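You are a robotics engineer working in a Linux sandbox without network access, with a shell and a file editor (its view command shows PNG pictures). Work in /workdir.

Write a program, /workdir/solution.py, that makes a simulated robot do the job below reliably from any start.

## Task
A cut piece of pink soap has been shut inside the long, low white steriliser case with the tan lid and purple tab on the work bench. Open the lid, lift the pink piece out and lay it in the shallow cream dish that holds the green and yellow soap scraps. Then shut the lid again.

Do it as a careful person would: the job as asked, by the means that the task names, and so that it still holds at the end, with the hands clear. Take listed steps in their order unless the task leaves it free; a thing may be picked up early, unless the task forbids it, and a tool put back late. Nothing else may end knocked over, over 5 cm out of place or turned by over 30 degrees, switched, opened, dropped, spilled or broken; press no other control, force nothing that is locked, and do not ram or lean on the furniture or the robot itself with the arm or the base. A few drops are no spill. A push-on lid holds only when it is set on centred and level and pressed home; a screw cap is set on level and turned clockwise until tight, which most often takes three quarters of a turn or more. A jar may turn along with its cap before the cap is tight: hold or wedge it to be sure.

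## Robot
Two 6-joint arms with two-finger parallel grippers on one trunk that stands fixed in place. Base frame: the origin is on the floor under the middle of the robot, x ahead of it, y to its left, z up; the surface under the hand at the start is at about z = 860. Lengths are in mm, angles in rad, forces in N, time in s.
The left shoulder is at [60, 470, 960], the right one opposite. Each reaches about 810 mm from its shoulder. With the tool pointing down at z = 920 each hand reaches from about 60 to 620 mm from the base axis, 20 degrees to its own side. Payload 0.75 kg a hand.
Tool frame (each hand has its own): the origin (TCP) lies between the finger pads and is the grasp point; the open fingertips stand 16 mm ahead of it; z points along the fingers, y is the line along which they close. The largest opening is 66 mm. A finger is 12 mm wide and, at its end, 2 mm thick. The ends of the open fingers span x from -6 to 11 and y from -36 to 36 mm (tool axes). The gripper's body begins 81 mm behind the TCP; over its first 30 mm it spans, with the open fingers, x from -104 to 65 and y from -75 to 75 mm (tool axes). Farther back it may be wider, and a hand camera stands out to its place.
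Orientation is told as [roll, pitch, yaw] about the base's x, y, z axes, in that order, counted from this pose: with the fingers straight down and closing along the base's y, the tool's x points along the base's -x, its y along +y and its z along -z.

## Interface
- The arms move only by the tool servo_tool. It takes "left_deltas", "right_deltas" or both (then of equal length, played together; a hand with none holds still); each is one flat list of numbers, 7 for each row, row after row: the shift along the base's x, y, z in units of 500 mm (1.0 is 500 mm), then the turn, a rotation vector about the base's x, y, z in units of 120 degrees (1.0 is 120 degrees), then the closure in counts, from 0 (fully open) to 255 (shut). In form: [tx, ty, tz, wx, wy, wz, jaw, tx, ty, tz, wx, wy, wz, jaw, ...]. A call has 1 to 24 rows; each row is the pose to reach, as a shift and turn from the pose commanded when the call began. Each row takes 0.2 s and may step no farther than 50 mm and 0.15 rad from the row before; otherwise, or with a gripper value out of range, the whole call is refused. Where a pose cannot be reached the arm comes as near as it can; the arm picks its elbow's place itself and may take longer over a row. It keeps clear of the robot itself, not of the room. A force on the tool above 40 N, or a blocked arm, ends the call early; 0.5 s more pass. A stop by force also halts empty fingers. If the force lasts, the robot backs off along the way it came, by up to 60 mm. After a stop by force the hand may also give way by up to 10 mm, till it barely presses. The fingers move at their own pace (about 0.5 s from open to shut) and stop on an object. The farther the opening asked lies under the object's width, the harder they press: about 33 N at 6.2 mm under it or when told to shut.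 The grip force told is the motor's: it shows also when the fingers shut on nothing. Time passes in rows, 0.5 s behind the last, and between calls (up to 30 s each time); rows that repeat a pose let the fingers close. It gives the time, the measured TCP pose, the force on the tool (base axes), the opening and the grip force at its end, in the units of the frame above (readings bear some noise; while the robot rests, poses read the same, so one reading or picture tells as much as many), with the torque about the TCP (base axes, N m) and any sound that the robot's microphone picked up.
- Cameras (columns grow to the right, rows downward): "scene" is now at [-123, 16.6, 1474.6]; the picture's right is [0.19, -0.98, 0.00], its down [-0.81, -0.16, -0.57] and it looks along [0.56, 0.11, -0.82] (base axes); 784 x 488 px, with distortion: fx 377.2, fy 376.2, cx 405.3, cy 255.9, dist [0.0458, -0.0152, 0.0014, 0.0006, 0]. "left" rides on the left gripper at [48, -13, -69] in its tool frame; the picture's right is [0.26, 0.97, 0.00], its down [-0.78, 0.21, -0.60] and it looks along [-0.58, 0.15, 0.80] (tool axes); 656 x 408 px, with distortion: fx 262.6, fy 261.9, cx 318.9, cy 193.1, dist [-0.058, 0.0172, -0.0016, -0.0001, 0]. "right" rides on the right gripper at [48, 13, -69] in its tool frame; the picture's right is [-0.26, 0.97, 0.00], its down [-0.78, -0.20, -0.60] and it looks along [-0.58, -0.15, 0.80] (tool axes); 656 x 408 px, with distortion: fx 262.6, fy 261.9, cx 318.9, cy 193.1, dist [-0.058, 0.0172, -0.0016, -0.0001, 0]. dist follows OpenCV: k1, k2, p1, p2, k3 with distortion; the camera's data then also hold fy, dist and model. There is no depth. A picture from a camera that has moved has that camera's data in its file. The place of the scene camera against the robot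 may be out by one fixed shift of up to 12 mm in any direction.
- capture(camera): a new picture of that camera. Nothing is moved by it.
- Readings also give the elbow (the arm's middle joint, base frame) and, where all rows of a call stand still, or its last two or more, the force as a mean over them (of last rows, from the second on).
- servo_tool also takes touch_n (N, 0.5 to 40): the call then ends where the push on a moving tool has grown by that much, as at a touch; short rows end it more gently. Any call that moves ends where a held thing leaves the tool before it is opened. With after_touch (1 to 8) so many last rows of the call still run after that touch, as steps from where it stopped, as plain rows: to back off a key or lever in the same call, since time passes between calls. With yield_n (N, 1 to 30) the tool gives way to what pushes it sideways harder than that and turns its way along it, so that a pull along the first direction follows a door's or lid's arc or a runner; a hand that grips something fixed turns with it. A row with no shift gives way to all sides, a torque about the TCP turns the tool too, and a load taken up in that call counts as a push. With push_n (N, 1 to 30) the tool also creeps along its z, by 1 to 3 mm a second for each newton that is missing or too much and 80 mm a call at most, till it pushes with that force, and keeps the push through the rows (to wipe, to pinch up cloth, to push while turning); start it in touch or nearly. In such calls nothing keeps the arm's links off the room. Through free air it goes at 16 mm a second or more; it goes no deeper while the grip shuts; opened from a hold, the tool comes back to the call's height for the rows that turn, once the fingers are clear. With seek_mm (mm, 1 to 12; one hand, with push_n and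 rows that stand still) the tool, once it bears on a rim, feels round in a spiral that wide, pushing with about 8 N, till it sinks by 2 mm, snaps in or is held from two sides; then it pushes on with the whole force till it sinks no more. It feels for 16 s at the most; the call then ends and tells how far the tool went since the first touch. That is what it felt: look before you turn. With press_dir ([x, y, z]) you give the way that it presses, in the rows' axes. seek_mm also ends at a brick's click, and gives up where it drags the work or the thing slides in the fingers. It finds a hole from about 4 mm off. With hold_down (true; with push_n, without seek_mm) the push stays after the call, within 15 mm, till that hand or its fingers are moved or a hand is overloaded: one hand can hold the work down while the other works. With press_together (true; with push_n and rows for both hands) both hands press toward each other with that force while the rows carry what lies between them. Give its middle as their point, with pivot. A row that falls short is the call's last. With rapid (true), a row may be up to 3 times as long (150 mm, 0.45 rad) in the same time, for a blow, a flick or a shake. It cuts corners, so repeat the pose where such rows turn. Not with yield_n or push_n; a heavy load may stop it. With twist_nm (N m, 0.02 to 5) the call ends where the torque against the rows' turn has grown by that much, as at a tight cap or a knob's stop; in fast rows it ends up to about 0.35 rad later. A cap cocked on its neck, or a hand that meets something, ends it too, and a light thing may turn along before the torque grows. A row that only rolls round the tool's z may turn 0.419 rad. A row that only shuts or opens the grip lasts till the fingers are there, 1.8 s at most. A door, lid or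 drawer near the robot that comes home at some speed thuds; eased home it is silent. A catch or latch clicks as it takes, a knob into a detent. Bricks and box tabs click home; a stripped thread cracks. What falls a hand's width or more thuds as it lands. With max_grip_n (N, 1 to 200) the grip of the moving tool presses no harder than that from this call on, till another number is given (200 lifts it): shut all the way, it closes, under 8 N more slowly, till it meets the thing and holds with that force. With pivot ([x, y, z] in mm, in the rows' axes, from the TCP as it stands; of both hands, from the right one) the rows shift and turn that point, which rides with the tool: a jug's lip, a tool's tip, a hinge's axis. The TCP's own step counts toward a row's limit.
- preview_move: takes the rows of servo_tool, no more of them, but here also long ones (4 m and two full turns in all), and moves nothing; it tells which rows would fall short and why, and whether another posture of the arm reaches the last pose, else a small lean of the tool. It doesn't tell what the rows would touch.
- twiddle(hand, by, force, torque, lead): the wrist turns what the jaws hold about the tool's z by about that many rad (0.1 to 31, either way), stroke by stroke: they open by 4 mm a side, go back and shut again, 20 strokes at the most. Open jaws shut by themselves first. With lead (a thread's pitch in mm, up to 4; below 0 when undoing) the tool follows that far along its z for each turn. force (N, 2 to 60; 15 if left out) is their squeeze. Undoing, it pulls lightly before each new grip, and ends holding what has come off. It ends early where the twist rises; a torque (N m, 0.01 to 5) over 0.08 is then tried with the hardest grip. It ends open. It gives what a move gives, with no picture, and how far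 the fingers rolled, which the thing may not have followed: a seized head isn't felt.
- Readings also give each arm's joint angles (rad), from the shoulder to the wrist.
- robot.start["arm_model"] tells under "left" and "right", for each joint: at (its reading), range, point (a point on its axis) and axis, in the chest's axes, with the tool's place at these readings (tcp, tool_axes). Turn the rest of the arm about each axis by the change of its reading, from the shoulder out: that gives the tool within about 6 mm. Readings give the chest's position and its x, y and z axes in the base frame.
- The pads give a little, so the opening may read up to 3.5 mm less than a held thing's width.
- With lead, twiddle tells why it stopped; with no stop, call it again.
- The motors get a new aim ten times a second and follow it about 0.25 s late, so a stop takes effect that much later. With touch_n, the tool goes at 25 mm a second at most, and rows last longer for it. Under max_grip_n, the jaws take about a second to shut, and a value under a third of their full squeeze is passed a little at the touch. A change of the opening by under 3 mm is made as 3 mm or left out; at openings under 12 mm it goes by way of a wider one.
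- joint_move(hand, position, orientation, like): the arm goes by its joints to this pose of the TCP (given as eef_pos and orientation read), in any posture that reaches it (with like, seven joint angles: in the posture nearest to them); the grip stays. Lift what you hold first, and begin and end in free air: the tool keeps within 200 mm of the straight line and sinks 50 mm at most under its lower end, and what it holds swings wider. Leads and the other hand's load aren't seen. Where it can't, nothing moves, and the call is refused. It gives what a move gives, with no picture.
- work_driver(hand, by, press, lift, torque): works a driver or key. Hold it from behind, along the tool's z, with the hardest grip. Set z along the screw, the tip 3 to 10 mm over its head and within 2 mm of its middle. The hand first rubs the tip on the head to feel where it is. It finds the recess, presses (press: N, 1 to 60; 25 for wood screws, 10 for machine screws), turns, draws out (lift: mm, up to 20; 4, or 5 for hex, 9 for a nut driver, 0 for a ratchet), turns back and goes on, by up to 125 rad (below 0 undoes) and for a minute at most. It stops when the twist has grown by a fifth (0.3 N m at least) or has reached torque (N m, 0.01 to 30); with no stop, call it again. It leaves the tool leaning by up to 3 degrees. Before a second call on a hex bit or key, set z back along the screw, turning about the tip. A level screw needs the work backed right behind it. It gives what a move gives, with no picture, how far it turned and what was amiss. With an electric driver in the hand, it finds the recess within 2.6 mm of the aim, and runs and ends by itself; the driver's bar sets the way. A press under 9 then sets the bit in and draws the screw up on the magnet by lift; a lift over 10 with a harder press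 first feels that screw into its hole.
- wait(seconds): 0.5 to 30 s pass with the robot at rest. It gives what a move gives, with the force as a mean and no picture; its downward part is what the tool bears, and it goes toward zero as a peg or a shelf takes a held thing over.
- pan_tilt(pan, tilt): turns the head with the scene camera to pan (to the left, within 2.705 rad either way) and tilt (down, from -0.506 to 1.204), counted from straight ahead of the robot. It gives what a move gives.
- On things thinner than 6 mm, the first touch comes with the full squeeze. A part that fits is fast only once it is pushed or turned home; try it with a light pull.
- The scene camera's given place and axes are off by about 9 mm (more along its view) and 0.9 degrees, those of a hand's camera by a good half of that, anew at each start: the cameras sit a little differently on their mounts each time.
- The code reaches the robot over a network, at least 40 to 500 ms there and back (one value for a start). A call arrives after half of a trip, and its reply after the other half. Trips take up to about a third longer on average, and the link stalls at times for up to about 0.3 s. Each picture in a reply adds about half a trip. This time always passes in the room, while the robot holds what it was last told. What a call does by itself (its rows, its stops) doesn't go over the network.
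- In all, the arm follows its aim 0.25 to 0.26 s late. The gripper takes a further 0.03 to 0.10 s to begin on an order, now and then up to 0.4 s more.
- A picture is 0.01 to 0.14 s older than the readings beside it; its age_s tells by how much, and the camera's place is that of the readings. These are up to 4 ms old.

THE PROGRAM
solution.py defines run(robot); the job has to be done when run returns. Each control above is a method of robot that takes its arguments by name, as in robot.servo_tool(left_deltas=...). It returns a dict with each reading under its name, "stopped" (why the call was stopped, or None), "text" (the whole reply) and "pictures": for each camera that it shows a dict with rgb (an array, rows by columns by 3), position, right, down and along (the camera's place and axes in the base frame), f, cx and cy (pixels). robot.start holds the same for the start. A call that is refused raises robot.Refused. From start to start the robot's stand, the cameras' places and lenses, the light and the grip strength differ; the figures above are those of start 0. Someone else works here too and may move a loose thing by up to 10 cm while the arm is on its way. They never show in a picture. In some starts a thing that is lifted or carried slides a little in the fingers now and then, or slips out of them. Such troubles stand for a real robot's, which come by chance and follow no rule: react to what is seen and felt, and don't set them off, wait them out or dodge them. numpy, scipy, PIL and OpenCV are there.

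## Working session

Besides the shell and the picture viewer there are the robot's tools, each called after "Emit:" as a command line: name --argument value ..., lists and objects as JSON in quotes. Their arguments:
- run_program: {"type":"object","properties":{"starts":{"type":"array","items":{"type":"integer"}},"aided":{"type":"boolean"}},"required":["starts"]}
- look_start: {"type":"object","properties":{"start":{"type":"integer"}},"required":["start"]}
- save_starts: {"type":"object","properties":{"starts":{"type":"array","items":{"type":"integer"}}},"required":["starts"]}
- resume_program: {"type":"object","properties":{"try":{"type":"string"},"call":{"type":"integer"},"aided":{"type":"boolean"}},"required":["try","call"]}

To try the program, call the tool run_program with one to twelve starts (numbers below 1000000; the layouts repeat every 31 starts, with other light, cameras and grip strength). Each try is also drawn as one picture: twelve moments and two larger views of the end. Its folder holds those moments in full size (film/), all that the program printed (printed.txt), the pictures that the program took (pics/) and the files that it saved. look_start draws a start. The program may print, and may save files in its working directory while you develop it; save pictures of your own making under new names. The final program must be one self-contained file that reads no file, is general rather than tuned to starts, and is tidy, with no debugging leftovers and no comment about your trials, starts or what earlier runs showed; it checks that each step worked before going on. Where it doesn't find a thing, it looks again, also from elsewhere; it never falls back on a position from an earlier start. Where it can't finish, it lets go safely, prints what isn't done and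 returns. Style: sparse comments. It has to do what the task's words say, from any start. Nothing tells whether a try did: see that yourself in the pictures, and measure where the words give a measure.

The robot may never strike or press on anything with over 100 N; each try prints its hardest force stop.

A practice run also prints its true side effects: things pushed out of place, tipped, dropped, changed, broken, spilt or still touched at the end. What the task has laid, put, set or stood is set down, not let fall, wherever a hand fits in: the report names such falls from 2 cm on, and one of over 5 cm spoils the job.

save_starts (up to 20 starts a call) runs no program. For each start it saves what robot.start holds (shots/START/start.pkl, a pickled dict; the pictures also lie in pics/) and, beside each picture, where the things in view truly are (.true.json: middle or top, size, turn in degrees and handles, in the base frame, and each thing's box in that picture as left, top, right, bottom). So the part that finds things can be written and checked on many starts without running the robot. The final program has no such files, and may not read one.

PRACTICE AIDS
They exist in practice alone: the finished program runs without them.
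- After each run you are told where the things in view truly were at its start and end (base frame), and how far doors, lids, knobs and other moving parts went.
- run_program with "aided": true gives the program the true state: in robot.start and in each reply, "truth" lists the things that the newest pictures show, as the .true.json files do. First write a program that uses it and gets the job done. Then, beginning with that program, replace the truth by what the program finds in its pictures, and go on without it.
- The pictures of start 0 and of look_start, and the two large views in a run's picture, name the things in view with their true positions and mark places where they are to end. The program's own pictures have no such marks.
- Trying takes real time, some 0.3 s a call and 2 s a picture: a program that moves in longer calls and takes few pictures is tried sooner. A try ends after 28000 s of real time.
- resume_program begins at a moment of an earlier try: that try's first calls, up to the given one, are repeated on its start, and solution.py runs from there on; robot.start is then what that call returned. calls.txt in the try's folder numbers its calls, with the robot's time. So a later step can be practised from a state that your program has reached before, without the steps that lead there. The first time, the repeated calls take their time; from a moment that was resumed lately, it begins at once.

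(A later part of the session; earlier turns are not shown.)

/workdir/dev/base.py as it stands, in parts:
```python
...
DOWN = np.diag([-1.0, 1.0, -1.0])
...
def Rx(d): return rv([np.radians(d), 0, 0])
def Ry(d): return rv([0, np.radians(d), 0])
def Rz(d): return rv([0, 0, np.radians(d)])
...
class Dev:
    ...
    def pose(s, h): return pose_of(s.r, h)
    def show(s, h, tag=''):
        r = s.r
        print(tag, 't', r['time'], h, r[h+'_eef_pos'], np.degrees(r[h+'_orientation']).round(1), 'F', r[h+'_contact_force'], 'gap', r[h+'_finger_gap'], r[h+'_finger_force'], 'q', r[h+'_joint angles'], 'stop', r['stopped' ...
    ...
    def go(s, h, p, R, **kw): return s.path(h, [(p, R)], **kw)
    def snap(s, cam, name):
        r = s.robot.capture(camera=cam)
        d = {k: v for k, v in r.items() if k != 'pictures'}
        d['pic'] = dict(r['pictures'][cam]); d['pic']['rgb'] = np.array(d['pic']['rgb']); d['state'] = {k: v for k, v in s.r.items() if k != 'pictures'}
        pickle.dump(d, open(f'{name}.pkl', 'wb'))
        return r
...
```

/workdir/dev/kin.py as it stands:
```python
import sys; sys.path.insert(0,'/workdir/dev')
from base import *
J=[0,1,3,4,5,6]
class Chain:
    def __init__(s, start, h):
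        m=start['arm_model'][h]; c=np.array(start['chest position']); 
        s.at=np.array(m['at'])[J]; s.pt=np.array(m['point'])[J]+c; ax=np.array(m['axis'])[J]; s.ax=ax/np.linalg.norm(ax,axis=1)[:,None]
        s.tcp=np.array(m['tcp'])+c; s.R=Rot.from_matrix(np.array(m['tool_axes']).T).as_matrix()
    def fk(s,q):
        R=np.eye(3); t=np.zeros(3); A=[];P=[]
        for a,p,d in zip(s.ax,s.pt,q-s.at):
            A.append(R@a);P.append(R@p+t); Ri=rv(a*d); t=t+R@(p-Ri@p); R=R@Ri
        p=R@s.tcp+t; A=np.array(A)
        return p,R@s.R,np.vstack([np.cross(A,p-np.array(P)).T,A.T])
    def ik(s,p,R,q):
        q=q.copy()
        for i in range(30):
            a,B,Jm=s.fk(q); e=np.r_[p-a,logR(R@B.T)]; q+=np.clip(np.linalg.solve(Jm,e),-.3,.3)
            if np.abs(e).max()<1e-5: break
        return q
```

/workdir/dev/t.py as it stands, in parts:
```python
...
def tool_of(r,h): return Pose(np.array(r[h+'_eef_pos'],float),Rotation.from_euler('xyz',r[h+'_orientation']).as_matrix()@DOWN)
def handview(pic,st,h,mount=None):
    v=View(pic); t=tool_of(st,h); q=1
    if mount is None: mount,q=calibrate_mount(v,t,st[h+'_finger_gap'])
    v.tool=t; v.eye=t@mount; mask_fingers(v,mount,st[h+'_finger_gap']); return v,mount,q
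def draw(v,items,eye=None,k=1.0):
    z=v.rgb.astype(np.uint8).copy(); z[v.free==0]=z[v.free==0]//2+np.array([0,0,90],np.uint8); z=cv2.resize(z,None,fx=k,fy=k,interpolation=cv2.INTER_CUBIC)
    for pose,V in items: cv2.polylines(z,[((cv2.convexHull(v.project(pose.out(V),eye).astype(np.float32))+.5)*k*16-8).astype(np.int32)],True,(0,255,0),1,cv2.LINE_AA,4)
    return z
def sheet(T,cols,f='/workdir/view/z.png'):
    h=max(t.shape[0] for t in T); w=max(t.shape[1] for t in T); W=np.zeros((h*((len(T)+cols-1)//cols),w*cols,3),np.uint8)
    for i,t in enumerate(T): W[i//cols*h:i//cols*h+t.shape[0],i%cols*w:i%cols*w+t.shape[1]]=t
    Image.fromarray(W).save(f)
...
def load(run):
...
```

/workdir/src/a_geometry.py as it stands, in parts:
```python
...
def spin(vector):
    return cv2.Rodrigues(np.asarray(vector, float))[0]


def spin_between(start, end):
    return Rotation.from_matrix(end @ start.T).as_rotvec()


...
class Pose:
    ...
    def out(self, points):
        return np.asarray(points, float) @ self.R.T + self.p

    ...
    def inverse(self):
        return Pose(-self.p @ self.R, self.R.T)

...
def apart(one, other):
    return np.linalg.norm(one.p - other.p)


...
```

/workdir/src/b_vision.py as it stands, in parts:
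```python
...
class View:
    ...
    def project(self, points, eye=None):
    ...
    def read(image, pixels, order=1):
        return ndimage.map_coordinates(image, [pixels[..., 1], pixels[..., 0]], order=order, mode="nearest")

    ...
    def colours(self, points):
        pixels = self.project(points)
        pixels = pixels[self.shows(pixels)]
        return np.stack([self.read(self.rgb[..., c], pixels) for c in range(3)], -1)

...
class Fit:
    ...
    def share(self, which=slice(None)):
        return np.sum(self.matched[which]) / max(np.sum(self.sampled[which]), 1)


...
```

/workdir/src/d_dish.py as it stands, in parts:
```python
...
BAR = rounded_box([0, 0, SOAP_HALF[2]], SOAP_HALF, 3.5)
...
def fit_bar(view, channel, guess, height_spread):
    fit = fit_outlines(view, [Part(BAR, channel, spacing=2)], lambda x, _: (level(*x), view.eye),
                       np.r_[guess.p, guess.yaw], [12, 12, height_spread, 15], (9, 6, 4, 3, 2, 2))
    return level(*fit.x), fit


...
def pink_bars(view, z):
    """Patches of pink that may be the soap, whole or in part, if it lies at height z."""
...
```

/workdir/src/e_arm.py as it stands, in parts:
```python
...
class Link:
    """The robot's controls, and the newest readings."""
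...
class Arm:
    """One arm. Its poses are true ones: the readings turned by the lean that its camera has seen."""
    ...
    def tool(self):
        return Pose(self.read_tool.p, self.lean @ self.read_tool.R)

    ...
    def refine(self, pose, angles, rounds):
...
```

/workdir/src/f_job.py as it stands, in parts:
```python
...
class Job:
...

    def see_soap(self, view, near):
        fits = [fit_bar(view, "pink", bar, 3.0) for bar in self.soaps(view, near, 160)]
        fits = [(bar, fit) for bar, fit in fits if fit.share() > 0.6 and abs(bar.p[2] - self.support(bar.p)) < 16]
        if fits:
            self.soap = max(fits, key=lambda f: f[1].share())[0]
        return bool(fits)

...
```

```bash
cd /workdir; cat dev/fric.py | head -50; cat > dev/t3.py <<'E'
exec(open('dev/t.py').read())
for run in ('009_start1','009_start0'):
  start=pickle.load(open(f'runs/{run}/log.pkl','rb'))[0]; log,vis,dec=load(run)
  cmd=tool_of(start,'left'); o=[]
  for i,(n,kw,r) in enumerate(log[:90]):
    if 'left_deltas' in kw:
        d=np.reshape(kw['left_deltas'],(-1,7))[-1]; cmd=Pose(cmd.p+d[:3]*500,spin(d[3:6]*np.radians(120))@cmd.R); o.append(f"{i}:{(cmd.p-tool_of(r,'left').p).round().astype(int)}")
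  print(' '.join(o))
E
python3 dev/t3.py; ls runs/009_start1/film; python3 - <<'E'
from PIL import Image
a=Image.open('/workdir/runs/009_start1/pics/043_scene.png').crop((250,20,560,260)).resize((930,720),Image.LANCZOS)
import glob
f=sorted(glob.glob('/workdir/runs/009_start2/pics/*_scene.png'))[3]; print(f)
b=Image.open(f).resize((1156,720))
W=Image.new('RGB',(2086,720)); W.paste(a,(0,0)); W.paste(b,(930,0)); W.save('/workdir/view/z.png')
E
```

```text
from kin import *
from scipy.optimize import least_squares
np.set_printoptions(precision=1,suppress=True,linewidth=200)
for f in [f'runs/007_start{s}/log.pkl' for s in (1,2,3,5)]:
    log,st=pickle.load(open(f,'rb')); h='left'; ch=Chain(st,h)
    L=[(kw,r) for kw,r in log if h+'_deltas' in kw][4:-2]
    Q=[ch.ik(*pose_of(r,h),np.array(r[h+'_joint angles'])[J]) for kw,r in L]
    def sim(x,show=False):
        p,R=pose_of(L[0][1],h); p=p+x[:3]; R=rv(x[3:6]/1000)@R; dl=x[6:12]/1000; sag=x[12:]/1000; out=[]
        for i in range(1,len(L)):
            rows=np.array(L[i][0][h+'_deltas']).reshape(-1,7); q=Q[i-1].copy()
            for a in rows:
                qc=ch.ik(p+a[:3]*500,rv(a[3:6]*np.radians(120))@R,q)+sag; q=np.clip(q,qc-dl,qc+dl)
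            p=p+a[:3]*500; R=rv(a[3:6]*np.radians(120))@R; out.append((q-Q[i])*1000)
            if show: print((Q[i]-Q[i-1])*1000,out[-1],len(rows))
        return np.r_[np.ravel(out),x[12:]*.1]
    s=least_squares(sim,np.r_[np.zeros(6),4,20,11,6,8,4,np.zeros(6)],diff_step=None,x_scale=1,max_nfev=12,loss='soft_l1')
    print(f,'off',s.x[:6],'delta',s.x[6:12],'sag',s.x[12:],'rms',s.fun[:-6].reshape(-1,6).std(0))
sim(s.x,True)
0:[ 0 -2 -3] 3:[ 2 -4  1] 5:[ 2 -4 14] 6:[ 3 -5 18] 8:[ 3 -2 -7] 9:[ 2 -6 -2] 10:[ 4 -3 -2] 11:[ 4 -5 17] 12:[ 5 -4 16] 13:[ 3 -2 -4] 14:[ 3 -2 -4] 15:[ 4 -2 -6] 16:[-2 -1 14] 17:[-3  2 21] 19:[-1  3 20] 21:[ 0  2 20] 22:[ 3 -3 -6] 23:[ 3 -5 -1] 24:[ 3 -5 15] 25:[ 0 -4 11] 27:[ -1  -3 -14] 28:[ -5  -7 -15] 29:[ -9  -9 -18] 30:[-12 -11 -21] 31:[-13 -11 -19] 32:[ -2 -11  20] 34:[-7 -6 -9] 35:[-8 -7 -8] 36:[ 3 -7 22] 37:[3 1 7] 38:[3 1 6] 40:[3 1 5] 41:[ 3 -2 -7] 42:[ 1 -6 14] 43:[ 0 -2 16] 44:[ 1 -4 18] 46:[ 2 -3 -6] 47:[-1 -7 -8] 48:[-5 -8 -9] 49:[ -8 -10   5] 50:[-3 -6  4] 51:[ 0 -9 22] 53:[ -8  -3 -15] 54:[ -9  -5 -14] 55:[ 3 -6 21] 56:[ 1  4 21] 57:[ 1  3 18] 59:[ 0  3 17] 60:[ 3 -3 -6] 61:[ 3 -7 -1] 62:[ 3 -7 17] 64:[  0  -3 -11] 65:[ -3  -8 -11] 66:[ -7 -10 -14] 67:[-11 -11 -18] 68:[-11 -10 -15] 69:[ -3 -12  20] 71:[ -7  -7 -12] 72:[ -8  -7 -12] 73:[ 1 -6 21] 74:[ 1  2 22] 75:[ 1  2 21] 77:[ 1  1 18] 78:[ 1 -2 -6] 79:[ 3 -4 -2] 80:[ 2 -5 -2] 82:[  0  -3 -10] 83:[-2 -9 -8] 84:[-5 -8 -9] 85:[-7 -9  4] 86:[-7 -9  4] 87:[ 1 -9 21] 89:[ -7  -5 -13]
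0:[-1 -1 -2] 3:[ 4 -4  1] 5:[ 0 -3 11] 6:[ 1 -5 15] 7:[ 0 -4 14] 9:[ 4 -2 -4] 10:[ 3 -3  0] 11:[ 1 -1 12] 12:[ 3 -1 12] 13:[ 3 -1 12] 14:[ 3 -3  1] 15:[ 2 -2  0] 16:[ 2 -2  3] 17:[ 0 -2  1] 18:[-3  0 16] 20:[ 0  3 15] 22:[-1  2 15] 23:[ 3 -2 -3] 24:[ 4 -4  1] 25:[ 3 -5 17] 27:[ 3 -2 -4] 28:[ 5 -5  0] 29:[ 3 -5  0] 30:[ 3 -4  0] 31:[ 3 -6 20] 33:[ 5 -3 -2] 35:[ 3 -2 -5] 36:[ 0 -7 -1] 37:[-2 -6  0] 38:[ 1 -7 17] 39:[ 2 -7 16] 40:[ 2 -5 24] 41:[-2  0 -3] 42:[-2  0 -3] 68:[ 2 -6  1] 70:[ 3 -2  1] 71:[ 0  1 13] 73:[ 0  1 12] 74:[ 0  0 14] 75:[ 1 -4  2] 76:[ 1 -3  2] 77:[ 0 -3  2] 78:[-1 -2 13] 79:[-2 -4 -9] 80:[-2 -4 -9] 81:[ 3 -4 15] 82:[ 4 -2  2] 84:[-3 -2  0]
00_0s.png
01_25s.png
02_50s.png
03_69s.png
04_86s.png
05_106s.png
06_129s.png
07_152s.png
08_175s.png
09_204s.png
10_240s.png
11_295s.png
/workdir/runs/009_start2/pics/048_scene.png
```

View /workdir/view/z.png

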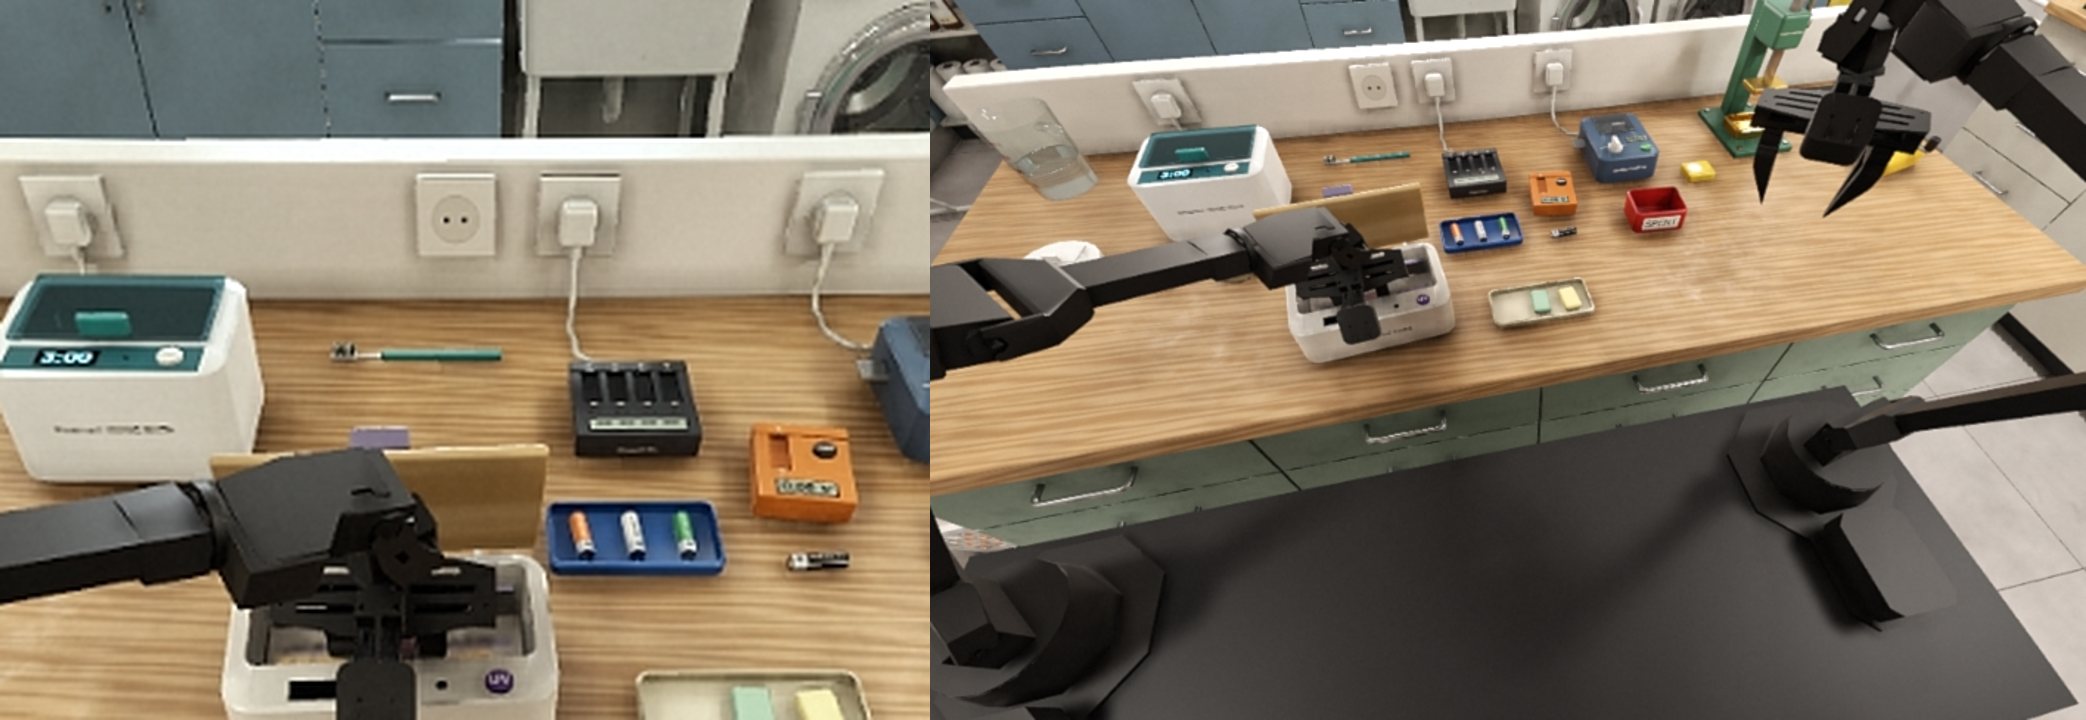

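```bash
cd /workdir; cat > dev/t3.py <<'E'
exec(open('dev/t.py').read())
T=[]
for run,idx in (('009_start0',21),('009_start1',20)):
    log,vis,dec=load(run)
    n,a,r=[x for x in vis if x[0]=='see_soap'][0]; v,near,case,dish=dec(a)
    for z in (0,-56.5):
        xs=np.arange(90,-90,-.25); ys=np.arange(20,-130,-.25)
        g=np.stack([*np.meshgrid(xs,ys,indexing='ij'),np.full((len(xs),len(ys)),z)],-1); px=v.project(case.pose.out(g)).astype(np.float32)
        im=np.clip(cv2.remap(v.rgb,px[...,0],px[...,1],cv2.INTER_CUBIC),0,255).astype(np.uint8)
        for x in range(-80,81,10): cv2.line(im,(0,int((90-x)*4)),(25,int((90-x)*4)),(0,255,0)); cv2.putText(im,str(x),(28,int((90-x)*4)+4),0,.4,(0,255,0))
        for y in range(-120,11,10): cv2.line(im,(int((20-y)*4),330),(int((20-y)*4),345),(0,255,0)); cv2.putText(im,str(-y),(int((20-y)*4)-10,325),0,.35,(0,255,0))
        T.append(im)
sheet(T[:3],3)
E
python3 dev/t3.py
```

```text
(no output)
```

View /workdir/view/z.png

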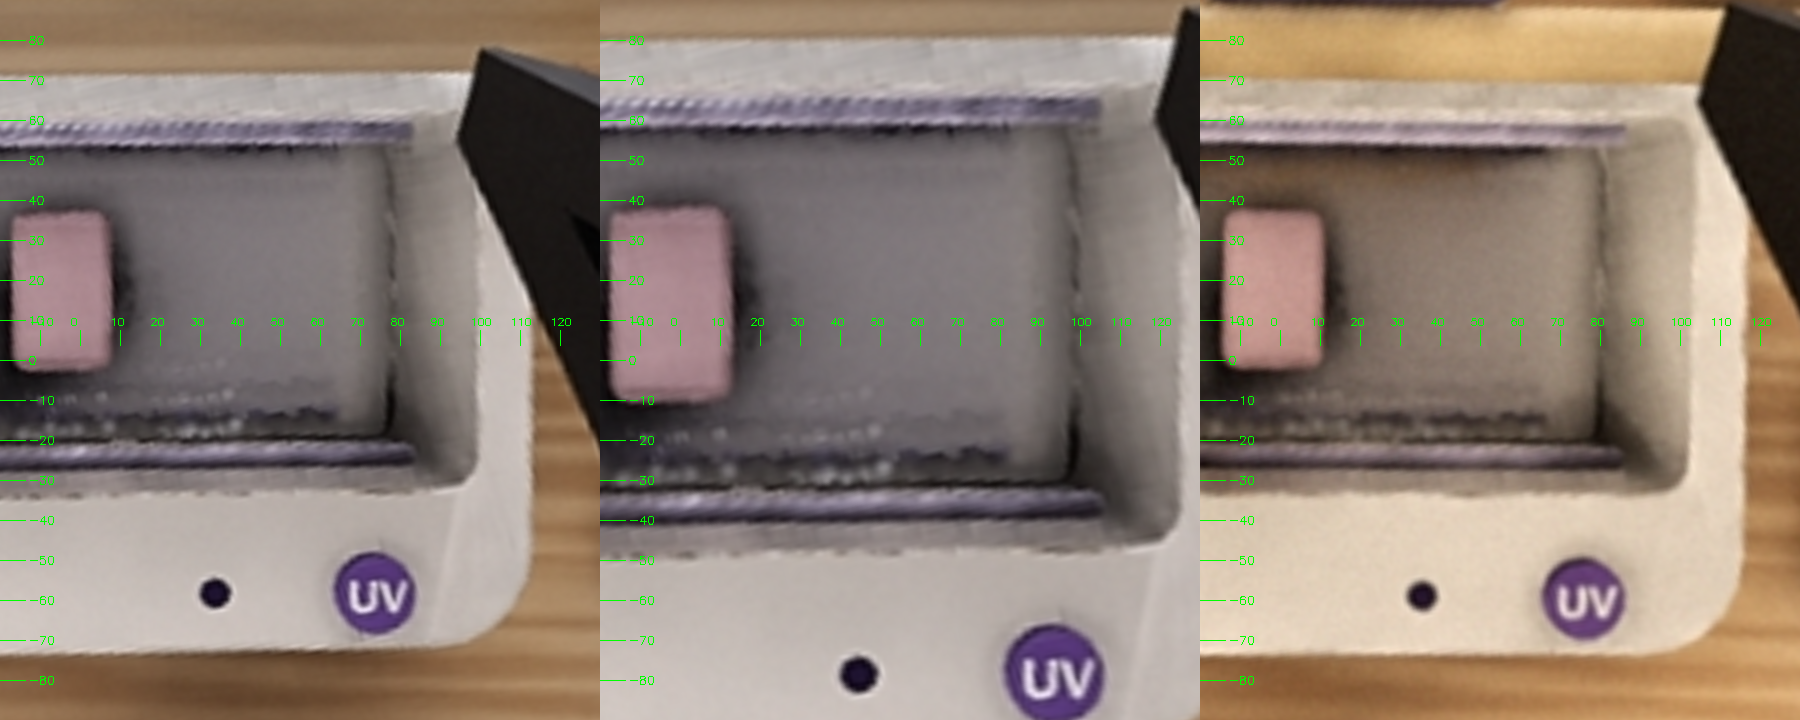

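```bash
cd /workdir; sed -n 28,40p runs/009_start2/calls.txt | cut -c1-150; cat > dev/x1.py <<'E'

def run(robot):
    d = Dev(robot)
    d.show('left'); d.show('right')
    d.snap('left', 'a')
    R = Rx(40) @ Rz(90) @ DOWN
    R = Rx(45) @ Rz(-90) @ DOWN
    d.go('right', [400, -250, 1080], Rz(40) @ Rz(180) @ DOWN)
    d.go('right', [440, -90, 1000], Rz(75) @ Ry(-75) @ Rz(180) @ DOWN); d.show('right')
    d.snap('right', 'b')
    d.snap('scene', 'c')
E
cat dev/base.py dev/x1.py > solution.py
```

```text
28 59.9 s servo_tool
29 60.9 s servo_tool
30 62.0 s servo_tool
31 62.1 s capture
32 65.9 s servo_tool
33 66.9 s servo_tool
34 68.0 s servo_tool
35 69.0 s servo_tool
36 72.9 s servo_tool
37 74.9 s servo_tool
38 75.0 s capture
39 76.8 s servo_tool
40 78.1 s servo_tool
```

Emit:
resume_program --try "009_start2" --call 35

```text
start 2: the program ran to its end; ended at 74 s after 5 calls; force stops 0; side effects: uv box is still touched; picture: runs/010_start2/film.png
truly, at the start (base frame, mm): uv steriliser lid middle [480.0, 100.0, 939.0], turned to -0.0 degrees (shut 0.0, open 105.0); soap scrap dish middle [420.0, -170.0, 867.0], turned 90.0 degrees; uv steriliser start button middle [407.0, 25.0, 934.0], slid to -0.0 (shut 0.0, open 3.0); uv steriliser box middle [466.0, 100.0, 897.0], turned -90.0 degrees; soap scrap middle [420.0, -170.0, 868.0], turned -93.0 degrees; soap scrap middle [417.0, -220.0, 868.0], turned -85.0 degrees; uv steriliser box cord middle [580.0, 75.0, 877.0]; rechargeable battery middle [620.0, -100.0, 870.0], turned -177.0 degrees; rechargeable battery middle [620.0, -55.0, 870.0], turned -174.0 degrees; rechargeable battery middle [620.0, -145.0, 870.0], turned -180.0 degrees; battery tray middle [620.0, -100.0, 868.0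], turned -90.0 degrees
truly, at the end (base frame, mm): uv steriliser lid middle [531.0, 101.0, 998.0], turned to 80.1 degrees (shut 0.0, open 105.0); soap scrap middle [480.0, 101.0, 884.0], turned 90.0 degrees; soap scrap dish middle [420.0, -170.0, 867.0], turned 90.0 degrees; uv steriliser box middle [466.0, 101.0, 897.0], turned -90.0 degrees; uv steriliser start button middle [408.0, 25.0, 934.0], slid to -0.0 (shut 0.0, open 3.0); uv steriliser box cord middle [580.0, 76.0, 877.0]; bench inner left top drawer middle [475.0, 90.0, 706.0], slid to 0.0 (shut 0.0, open 347.0); rechargeable battery middle [620.0, -55.0, 870.0], turned -174.0 degrees; soap scrap middle [417.0, -220.0, 868.0], turned -85.0 degrees; reading glasses middle [600.0, 300.0, 868.0], turned 98.0 degrees; soap scrap middle [420.0, -170.0, 868.0], turned -93.0 degrees; rechargeable battery middle [620.0, -100.0, 870.0], turned -177.0 degrees; battery tray middle [620.0, -100.0, 868.0], turned -90.0 degrees; rechargeable battery middle [620.0, -145.0, 870.0], turned -180.0 degrees; battery middle [590.0, -255.0, 867.0], turned 95.0 degrees; ultrasonic cleaner start button middle [725.0, 302.0, 980.0], slid to -0.0 (shut 0.0, open 3.0)
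truly, parts that move: uv steriliser lid turns from 0 (shut) to 105 (open) degrees: -0 at the start, -0 to 80.3 on the way, 80.1 at the end; uv steriliser start button slides from 0 (shut) to 3 (open) mm: -0 at the start, -0 to -0 on the way, -0 at the end; smoke detector test button slides from 0 (shut) to 3 (open) mm: -0 at the start, -0 to -0 on the way, -0 at the end; ultrasonic cleaner start button slides from 0 (shut) to 3 (open) mm: -0 at the start, -0 to -0 on the way, -0 at the end; bench inner left top drawer slides from 0 (shut) to 347 (open) mm: 0 at the start, 0 to 0 on the way, 0 at the end
 t 69.0 left [476.5, 109.8, 901.5] [   5.5   22.6 -173.3] F [22.5, -13.2, 27.7] gap 49.3 0.1 q [0.803, 0.538, 0.0, 1.381, -0.314, 0.923, -2.089] stop None
 t 69.0 right [276.9, -425.0, 1126.2] [  1.2  -0.5 139.9] F [2.1, 0.1, 0.2] gap 65.9 0.1 q [0.209, -0.415, 0.0, 1.759, -0.007, 1.819, -2.236] stop None
 t 73.1 right [380.0, -271.1, 1086.9] [  -0.8    1.7 -153.5] F [4.9, 1.8, 8.4] gap 65.9 0.0 q [0.55, 0.042, 0.0, 1.431, 0.012, 1.637, -3.054] stop None
```

```bash
cd /workdir; ls runs/010_start2/pics/*.png; python3 - <<'E'
exec(open('/workdir/dev/t.py').read())
T=[]
for f,k in (('a',1.6),('b',1.6)):
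    d=pickle.load(open(f'/workdir/runs/010_start2/{f}.pkl','rb')); im=(255*(np.array(d['pic']['rgb'])/255.)**.6).astype(np.uint8); T.append(cv2.resize(im,None,fx=k,fy=k,interpolation=cv2.INTER_CUBIC))
sheet(T,2)
E
```

```text
runs/010_start2/pics/046_left.png
runs/010_start2/pics/050_right.png
runs/010_start2/pics/051_scene.png
```

View /workdir/view/z.png

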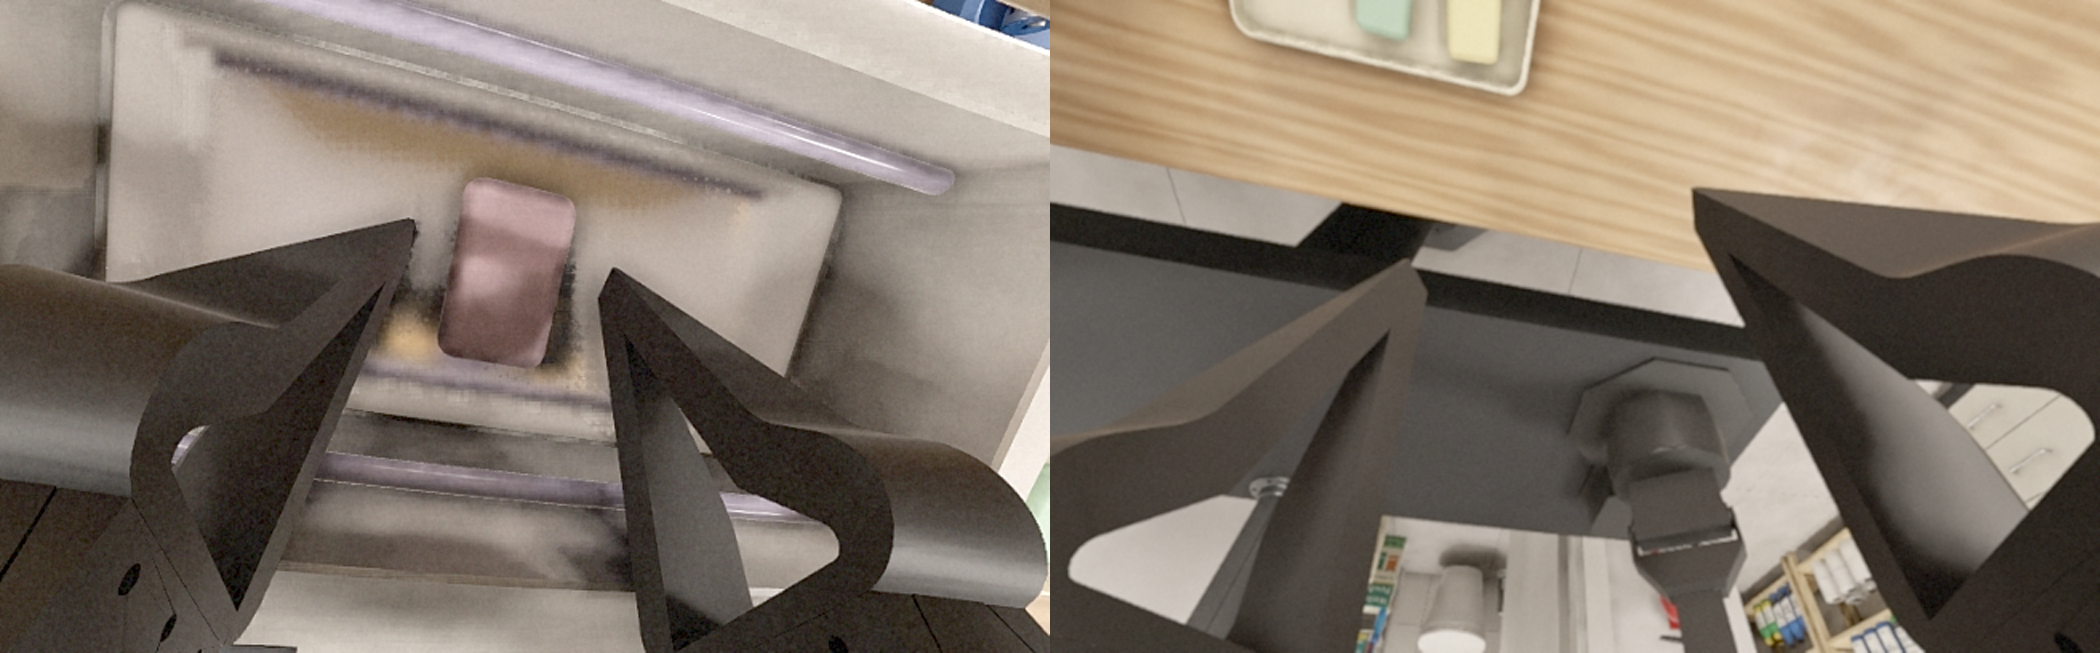

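```bash
cd /workdir; cat > dev/t3.py <<'E'
exec(open('dev/t.py').read())
log,vis,dec=load('009_start2')
L=[dec(x[1]) for x in vis if x[0]=='see_soap']
v,near,case,dish=L[2]; mount=v.tool.inverse()@v.eye; rt=tool_of(log[29][2],'left'); lean=v.tool.R@rt.R.T
print('lean',np.degrees(spin_between(np.eye(3),lean)),'tool',v.tool.p)
T=[]
for z in (865,875,885):
    b=list(pink_bars(v,z))[0]; s,f=fit_bar(v,'pink',b,30); print(z,s.p,f.share())
T.append(draw(v,[(s,BAR)],k=3)[150:650,700:1300])
d=pickle.load(open('runs/010_start2/a.pkl','rb')); v,_,_=handview(d['pic'],d['state'],'left',mount); v.tool=Pose(v.tool.p,lean@v.tool.R); v.eye=v.tool@mount
b=list(pink_bars(v,880))[0]; s,f=fit_bar(v,'pink',b,30); print(s.p,f.share(),'tips',v.tool.out([[-1.4,25,15.3],[-1.4,-25,15.3]]))
T.append(draw(v,[(s,BAR)],k=3)[250:750,700:1300])
for run in ('009_start0','009_start1','009_start2'):
    log,vis,dec=load(run)
    for x in vis:
        if x[0]=='see_soap':
            v,near,case,dish=dec(x[1]); bs=[b for b in pink_bars(v,near.p[2]) if apart(b,near)<50]
            if bs: s,f=fit_bar(v,'pink',bs[0],30); print(run,v.cam,v.index,'tool',v.tool.p,'soap',s.p,'%.2f'%f.share(),'case z %.1f'%case.pose.p[2])
            else: print(run,v.index,'none'); T.append(draw(v,[],k=.9))
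            if v.index>75: break
sheet(T[:6],3)
E
python3 dev/t3.py
```

```text
lean [ 5.1 -3.5 -1.8] tool [451.9 111.5 929.5]
865 [480.2 110.4 878.6] 0.9751552795031055
875 [480.2 110.4 878.5] 0.9813664596273292
885 [480.2 110.4 878.6] 0.968944099378882
[481.9 109.  872.3] 0.9827586206896551 tips [[483.2  85.  887.3]
 [481.  135.  887.1]]
009_start0 left 21 tool [ 451.7  105.6 1097.4] soap [433.8 106.  893.2] 1.00 case z 932.6
009_start0 left 26 tool [404.7 108.4 946. ] soap [429.3 102.8 879.3] 0.89 case z 932.6
009_start0 right 46 tool [285.1 -46.5 987.4] soap [289.1 -46.6 866.7] 1.00 case z 932.6
009_start0 right 49 tool [270.1 -44.5 930.3] soap [286.4 -46.5 863.7] 0.97 case z 932.6
009_start0 right 66 tool [ 374.2 -118.8 1003.6] soap [ 377.7 -120.1  866.5] 1.00 case z 932.6
009_start1 left 20 tool [ 449.3   53.4 1095.8] soap [429.7  53.8 895. ] 0.96 case z 931.3
009_start1 left 26 tool [400.7  54.6 943.4] soap [426.2  49.6 880.7] 0.97 case z 931.3
009_start1 left 39 tool [ 445.4   50.3 1112.6] soap [409.6  50.8 896.7] 0.99 case z 927.4
009_start1 left 45 tool [376.2  53.2 936.2] soap [405.1  46.  879.1] 0.97 case z 927.4
009_start1 left 58 tool [ 425.9   42.1 1095.5] soap [393.7  47.4 894.4] 1.00 case z 930.1
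009_start1 left 63 tool [369.1  49.6 940.1] soap [389.9  42.2 879. ] 0.95 case z 930.1
009_start1 left 76 tool [ 414.7   41.6 1099.6] soap [380.6  47.8 894.3] 0.97 case z 930.0
009_start2 left 21 tool [ 500.5  107.3 1092.4] soap [482.4 110.8 889.7] 1.00 case z 921.7
009_start2 left 25 tool [ 497.5  108.2 1077.9] soap [483.8 110.3 888.7] 1.00 case z 920.2
009_start2 left 30 tool [451.9 111.5 929.5] soap [480.2 110.4 878.5] 0.96 case z 920.2
009_start2 left 43 tool [ 497.3  103.9 1080.9] soap [451.6 111.5 894.9] 0.94 case z 928.4
009_start2 46 none
009_start2 left 51 tool [ 475.9  105.8 1093.4] soap [448.3 113.3 889. ] 1.00 case z 926.6
009_start2 56 none
009_start2 left 61 tool [ 477.3  106.6 1099.3] soap [451.  114.  892.2] 1.00 case z 925.9
009_start2 67 none
009_start2 left 72 tool [ 474.8  109.2 1093.1] soap [449.3 113.3 891.5] 1.00 case z 926.5
009_start2 left 75 tool [424.5 113.6 940.1] soap [444.9 114.3 892. ] 0.70 case z 926.5
009_start2 left 80 tool [ 473.9  104.6 1093.2] soap [449.  113.3 889.3] 1.00 case z 926.9
```

View /workdir/view/z.png

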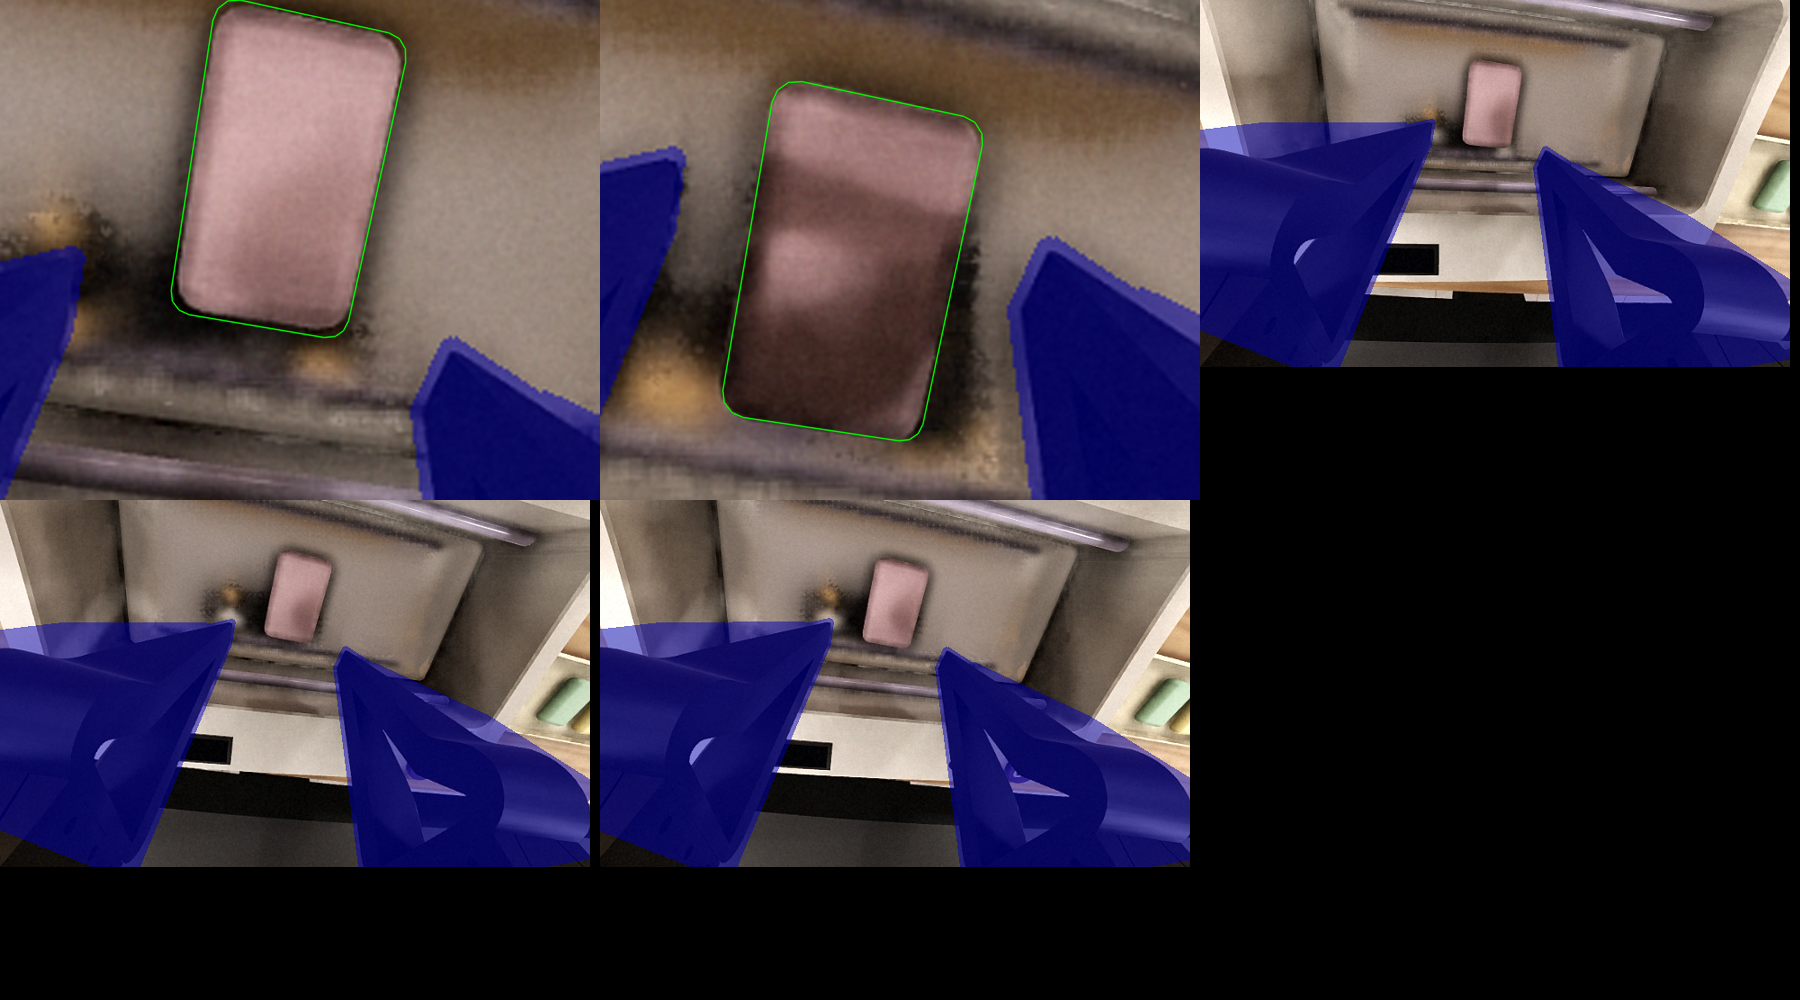

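```bash
cd /workdir; cat > dev/t3.py <<'E'
exec(open('dev/t.py').read())
for run in ('009_start0','009_start1','009_start2'):
    log,vis,dec=load(run)
    for x in vis:
        if x[0]=='see_soap':
            v,near,case,dish=dec(x[1]); bs=[b for b in pink_bars(v,near.p[2]) if apart(b,near)<50] or [near]
            r,g,b=v.planes; v.channels['a']=(r+b-2*g)/60; v.channels['b']=(r+b-2*g)/np.sqrt(r+g+b+30)/3;  v.channels['c']=(r+b-1.85*g)/60
            o=[fit_bar(v,c,bs[0],30) for c in ('pink','b','a','c')]
            print(run,v.cam,v.index,'d %.0f'%(v.eye.p[2]-near.p[2]),*['%.1f(%.2f)'%(s.p[2],f.share()) for s,f in o], v.colours(o[2][0].out([[0,0,11]])))
            if v.index>66: break
E
python3 dev/t3.py
cat > dev/slack.py <<'E'
exec(open('dev/t.py').read())
class F:
    Refused=KeyError
def data(run,h):
    start=pickle.load(open(f'runs/{run}/log.pkl','rb'))[0]; log,vis,dec=load(run); F.start=start; link=Link(F); arm=Arm(link,h)
    cmd=arm.read_tool; qc=arm.angles; out=[]
    for i,(n,kw,r) in enumerate(log):
        if h+'_deltas' in kw:
            q0=arm.angles; link.state.update(r); rows=[]
            for d in np.reshape(kw[h+'_deltas'],(-1,7)):
                c=Pose(cmd.p+d[:3]*500,spin(d[3:6]*np.radians(120))@cmd.R); qc=arm.refine(c,qc,10)[0]; rows.append(qc)
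            cmd=c; out.append((i,q0,arm.angles,np.array(rows),r['time']))
    return out
if __name__=='__main__':
  for i,q0,q1,rows,t in data(sys.argv[1],sys.argv[2])[:int(sys.argv[3])]:
    f=lambda a:' '.join('%5d'%round(1000*x) for x in a)
    print('%3d %2d'%(i,len(rows)),'moved',f(q1-q0),'| last',f(rows[-1]-rows[max(-3,-len(rows))]),'| off',f(rows[-1]-q1))
E
python3 dev/slack.py 009_start0 left 60
```

```text
009_start0 left 21 d 309 893.2(1.00) 882.4(1.00) 869.0(1.00) 866.9(1.00) [[173.8 139.3 146.8]]
009_start0 left 26 d 147 879.3(0.89) 877.1(0.99) 874.3(1.00) 874.2(1.00) [[150.5 119.5 125.5]]
009_start0 right 46 d 193 866.7(1.00) 863.1(1.00) 859.1(1.00) 857.5(1.00) [[233.9 206.2 226. ]]
009_start0 right 49 d 135 863.7(0.97) 861.6(1.00) 859.3(1.00) 858.7(1.00) [[225.2 198.2 216.9]]
009_start0 right 66 d 210 866.5(1.00) 863.7(1.00) 860.5(1.00) 859.2(1.00) [[232.1 205.1 224.1]]
009_start1 left 20 d 297 895.0(0.96) 886.4(1.00) 872.9(1.00) 870.4(1.00) [[199.2 153.7 145.8]]
009_start1 left 26 d 139 880.7(0.97) 878.3(0.99) 875.7(1.00) 875.6(1.00) [[154.6 113.8 107.6]]
009_start1 left 39 d 307 896.7(0.99) 886.4(1.00) 872.7(1.00) 869.5(1.00) [[183.2 140.8 134.1]]
009_start1 left 45 d 134 879.1(0.97) 877.3(0.99) 875.6(1.00) 875.4(0.99) [[150.3 109.3 102.3]]
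009_start1 left 58 d 286 894.4(1.00) 884.5(1.00) 873.2(1.00) 869.9(1.00) [[193.9 148.9 140.5]]
009_start1 left 63 d 137 879.0(0.95) 876.7(1.00) 874.9(1.00) 874.7(1.00) [[115.5  79.5  72.8]]
009_start1 left 76 d 291 894.3(0.97) 885.4(1.00) 869.6(1.00) 865.9(1.00) [[186.1 142.5 134.6]]
009_start2 left 21 d 317 889.7(1.00) 880.7(1.00) 866.3(1.00) 863.3(1.00) [[228.6 185.1 184.1]]
009_start2 left 25 d 303 888.7(1.00) 879.7(1.00) 867.0(1.00) 864.2(1.00) [[215.3 175.8 174.3]]
009_start2 left 30 d 150 878.5(0.96) 875.4(1.00) 873.2(1.00) 873.2(1.00) [[184.1 144.5 143.3]]
009_start2 left 43 d 294 894.9(0.94) 882.7(0.99) 866.6(1.00) 864.0(1.00) [[203.  163.1 161. ]]
009_start2 left 46 d 149 877.8(0.91) 874.3(0.99) 872.3(1.00) 872.2(0.98) [[190.7 149.9 146.3]]
009_start2 left 51 d 310 889.0(1.00) 879.4(1.00) 867.4(1.00) 864.2(1.00) [[207.8 168.5 166.4]]
009_start2 left 56 d 148 878.5(0.92) 875.9(0.99) 873.5(1.00) 873.2(0.99) [[169.4 131.2 129.7]]
009_start2 left 61 d 317 892.2(1.00) 876.8(1.00) 864.3(1.00) 862.0(1.00) [[204.  164.6 164. ]]
009_start2 left 67 d 150 878.8(0.85) 875.9(0.97) 873.2(1.00) 873.1(1.00) [[171.3 131.2 126.6]]
  0 20 moved  -823  -611   785     0  -155 -3268 | last   -43   -33    43     0   -10  -172 | off     4   -33    33     0   -45     6
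  3 12 moved   689   795  -749  -476  -441    -6 | last    62    70   -66   -44   -41     1 | off    -2   -10    25    -5   -55    10
  5  8 moved   192  -174   646  -143  -325   452 | last    28   -24    90   -23   -44    68 | off     3   -32    22   -23   -46    28
  6  2 moved     2     0    -3     6     0     0 | last     0     0     0     0     0     0 | off     5   -33     9   -21   -38    28
  7  2 moved     3    -1    -7     1     7     1 | last     0     0     0     0     0     0 | off     4   -33    12   -20   -39    27
  9  6 moved   -29    50    31   -25   -85    19 | last    -6    10     5    -5   -15     6 | off    -5     4    15   -21   -39    22
 10  2 moved    -5     8   -14     7     8    -6 | last     0     0     0     0     0     0 | off    -3    -3    13   -21   -40    20
 11  2 moved     6    -1     1     0     0    -3 | last     0     0     0     0     0     0 | off    -3   -38    28   -21   -48    21
 12  2 moved    -5    -9     6     3    -4     0 | last     0     0     0     0     0     0 | off    -4   -35    22   -24   -45    27
 13  5 moved     1    -1    -1     1    -1    -3 | last     0     0     0     0     0     0 | off    -4   -34    24   -25   -44    29
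 14 24 moved  -238   246  -749   317   429  -529 | last   -24    49   -90    23    41   -39 | off    -3   -12    23     5   -45     8
 15  9 moved   -43   124  -220    31   100   -81 | last    -1     2    -4     1     2    -1 | off    -5   -23    46    14   -56    20
 16  2 moved     0     1     9    -1    -8    -1 | last     0     0     0     0     0     0 | off    -5   -24    37    15   -48    21
 17  5 moved    12    35  -172     7   139    -6 | last     3     1   -32     0    30    -2 | off     0   -41    75     9   -68    13
 18  5 moved   113  -286   519  -188  -298   186 | last    29   -73   125   -52   -72    48 | off     5   -49    38   -10   -50    22
 20  2 moved    -2   -29    21    -6    -8     6 | last     0     0     0     0     0     0 | off    -2   -51    45   -11   -59    25
 22  2 moved    -1    -2     4    -5    -5     7 | last     0     0     0     0     0     0 | off    -2   -49    41    -6   -54    18
 23  8 moved   -51    53   328   336  -148   -92 | last    -7     9    43    49   -19   -16 | off    -3    -2    18     1   -43     0
 24  2 moved     0    19   -17    -1     4   -13 | last     0     0     0     0     0     0 | off    -2    -3     6     2   -35    -2
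 25  2 moved     0    -1   -18    -2    17     0 | last     0     0     0     0     0     0 | off    -2   -38    11     5   -44    -4
 27  8 moved    -7    89    27   -16  -107    44 | last    -2     8     4    -1   -12     0 | off    -6    -2    21     3   -50     2
 28  2 moved    -4     3    -2     8    -6    -4 | last     0     0     0     0     0     0 | off    -4    -2     8     3   -48     0
 29  2 moved     1     3    -6    -1     5     1 | last     0     0     0     0     0     0 | off     1    -5    11    -2   -45     6
 30  5 moved     1     1    -2     0     1     0 | last     0     0     0     0     0     0 | off     1    -6    14    -2   -46     5
 31  4 moved    10   -28   -30     0    61     0 | last     3   -12    -8     1    20     0 | off     0   -46    14     7   -43    -1
 33 18 moved   388   225  -355   -52   187   401 | last    -7     8    43    -1   -51     4 | off    -5    -4    15    -8   -41     4
 35  6 moved    -9    33    39     8   -63    -2 | last     0     5    11    -1   -16     3 | off    -1    -5    29    -9   -50    14
 36  2 moved     1     1    -1    -1    -3    10 | last     0     0     0     0     0     0 | off     4    -5    14    -2   -49     8
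 37  2 moved     1     0    -2     6    -1    -1 | last     0     0     0     0     0     0 | off     7    -6    13    -2   -39     2
 38  2 moved     5     1   -13     8    14   -14 | last     0     0     0     0     0     0 | off     4   -41    23    -9   -50    10
 39  2 moved     1    -2     0     1     0     1 | last     0     0     0     0     0     0 | off     3   -38    23   -10   -50    10
 40  5 moved     2   -12   -83     9    95   -17 | last     0    -6   -19     1    24    -5 | off     1   -53    20    -7   -40     3
 41 21 moved -1031 -1155   768   205   441  -338 | last   -88   -94    81    18    21   -27 | off    -4   -31    34     6   -36    -1
 42  2 moved    -3     0     1     2     1    -2 | last     0     0     0     0     0     0 | off     0   -31    34     4   -37     1
 68 12 moved   695   790  -637  -483  -501   -13 | last    63    71   -58   -46   -46     1 | off     4    -6    17    -9   -49    14
 70  5 moved  -105   231  -409   155   238  -146 | last   -27    50   -92    42    55   -36 | off    -3   -26    50     8   -60     7
 71  2 moved    -2    -1    -8     6     6    -3 | last     0     0     0     0     0     0 | off    -3   -60    72     5   -74     9
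 73  6 moved   -13     7    82    21   -92   -17 | last    -2    -1    21     0   -20     3 | off    -4   -57    72     7   -73    16
 74  2 moved    -5    -7    26     2   -15     6 | last     0     0     0     0     0     0 | off     1   -51    52    -2   -60    15
 75  2 moved     3    -1     9    -6    -4     2 | last     0     0     0     0     0     0 | off     3   -15    26     1   -45     7
 76  2 moved     5    15   -40    -1    20    -2 | last     0     0     0     0     0     0 | off     0   -22    38     7   -48     6
 77  5 moved    -3     8   -15     4    12    -5 | last     0     0     0     0     0     0 | off     3   -31    54     4   -60    11
 78 24 moved   254  -379   892  -303  -468   499 | last    17    -3    50   -38   -36    55 | off     4   -38    26   -17   -44    32
 79  9 moved    25     3    82   -81   -64   109 | last     0     0     1    -1    -1     2 | off     4     5    27   -15   -49    33
 80  2 moved     0     0    -1     0     3     0 | last     0     0     0     0     0     0 | off     4     5    28   -14   -52    33
 81  4 moved    37   -39   -24    40    66    -6 | last     9   -14    -8    14    21    -8 | off    -4   -35    12   -12   -46    10
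 82  6 moved  -192   147  -569   162   266  -429 | last   -38    28  -115    34    56   -85 | off    -3    -4     7    -3   -33     8
 84 13 moved  -716  -767   643   465   519   -13 | last   -78   -85    72    53    57     1 | off     7   -29    22     5   -29    10
```

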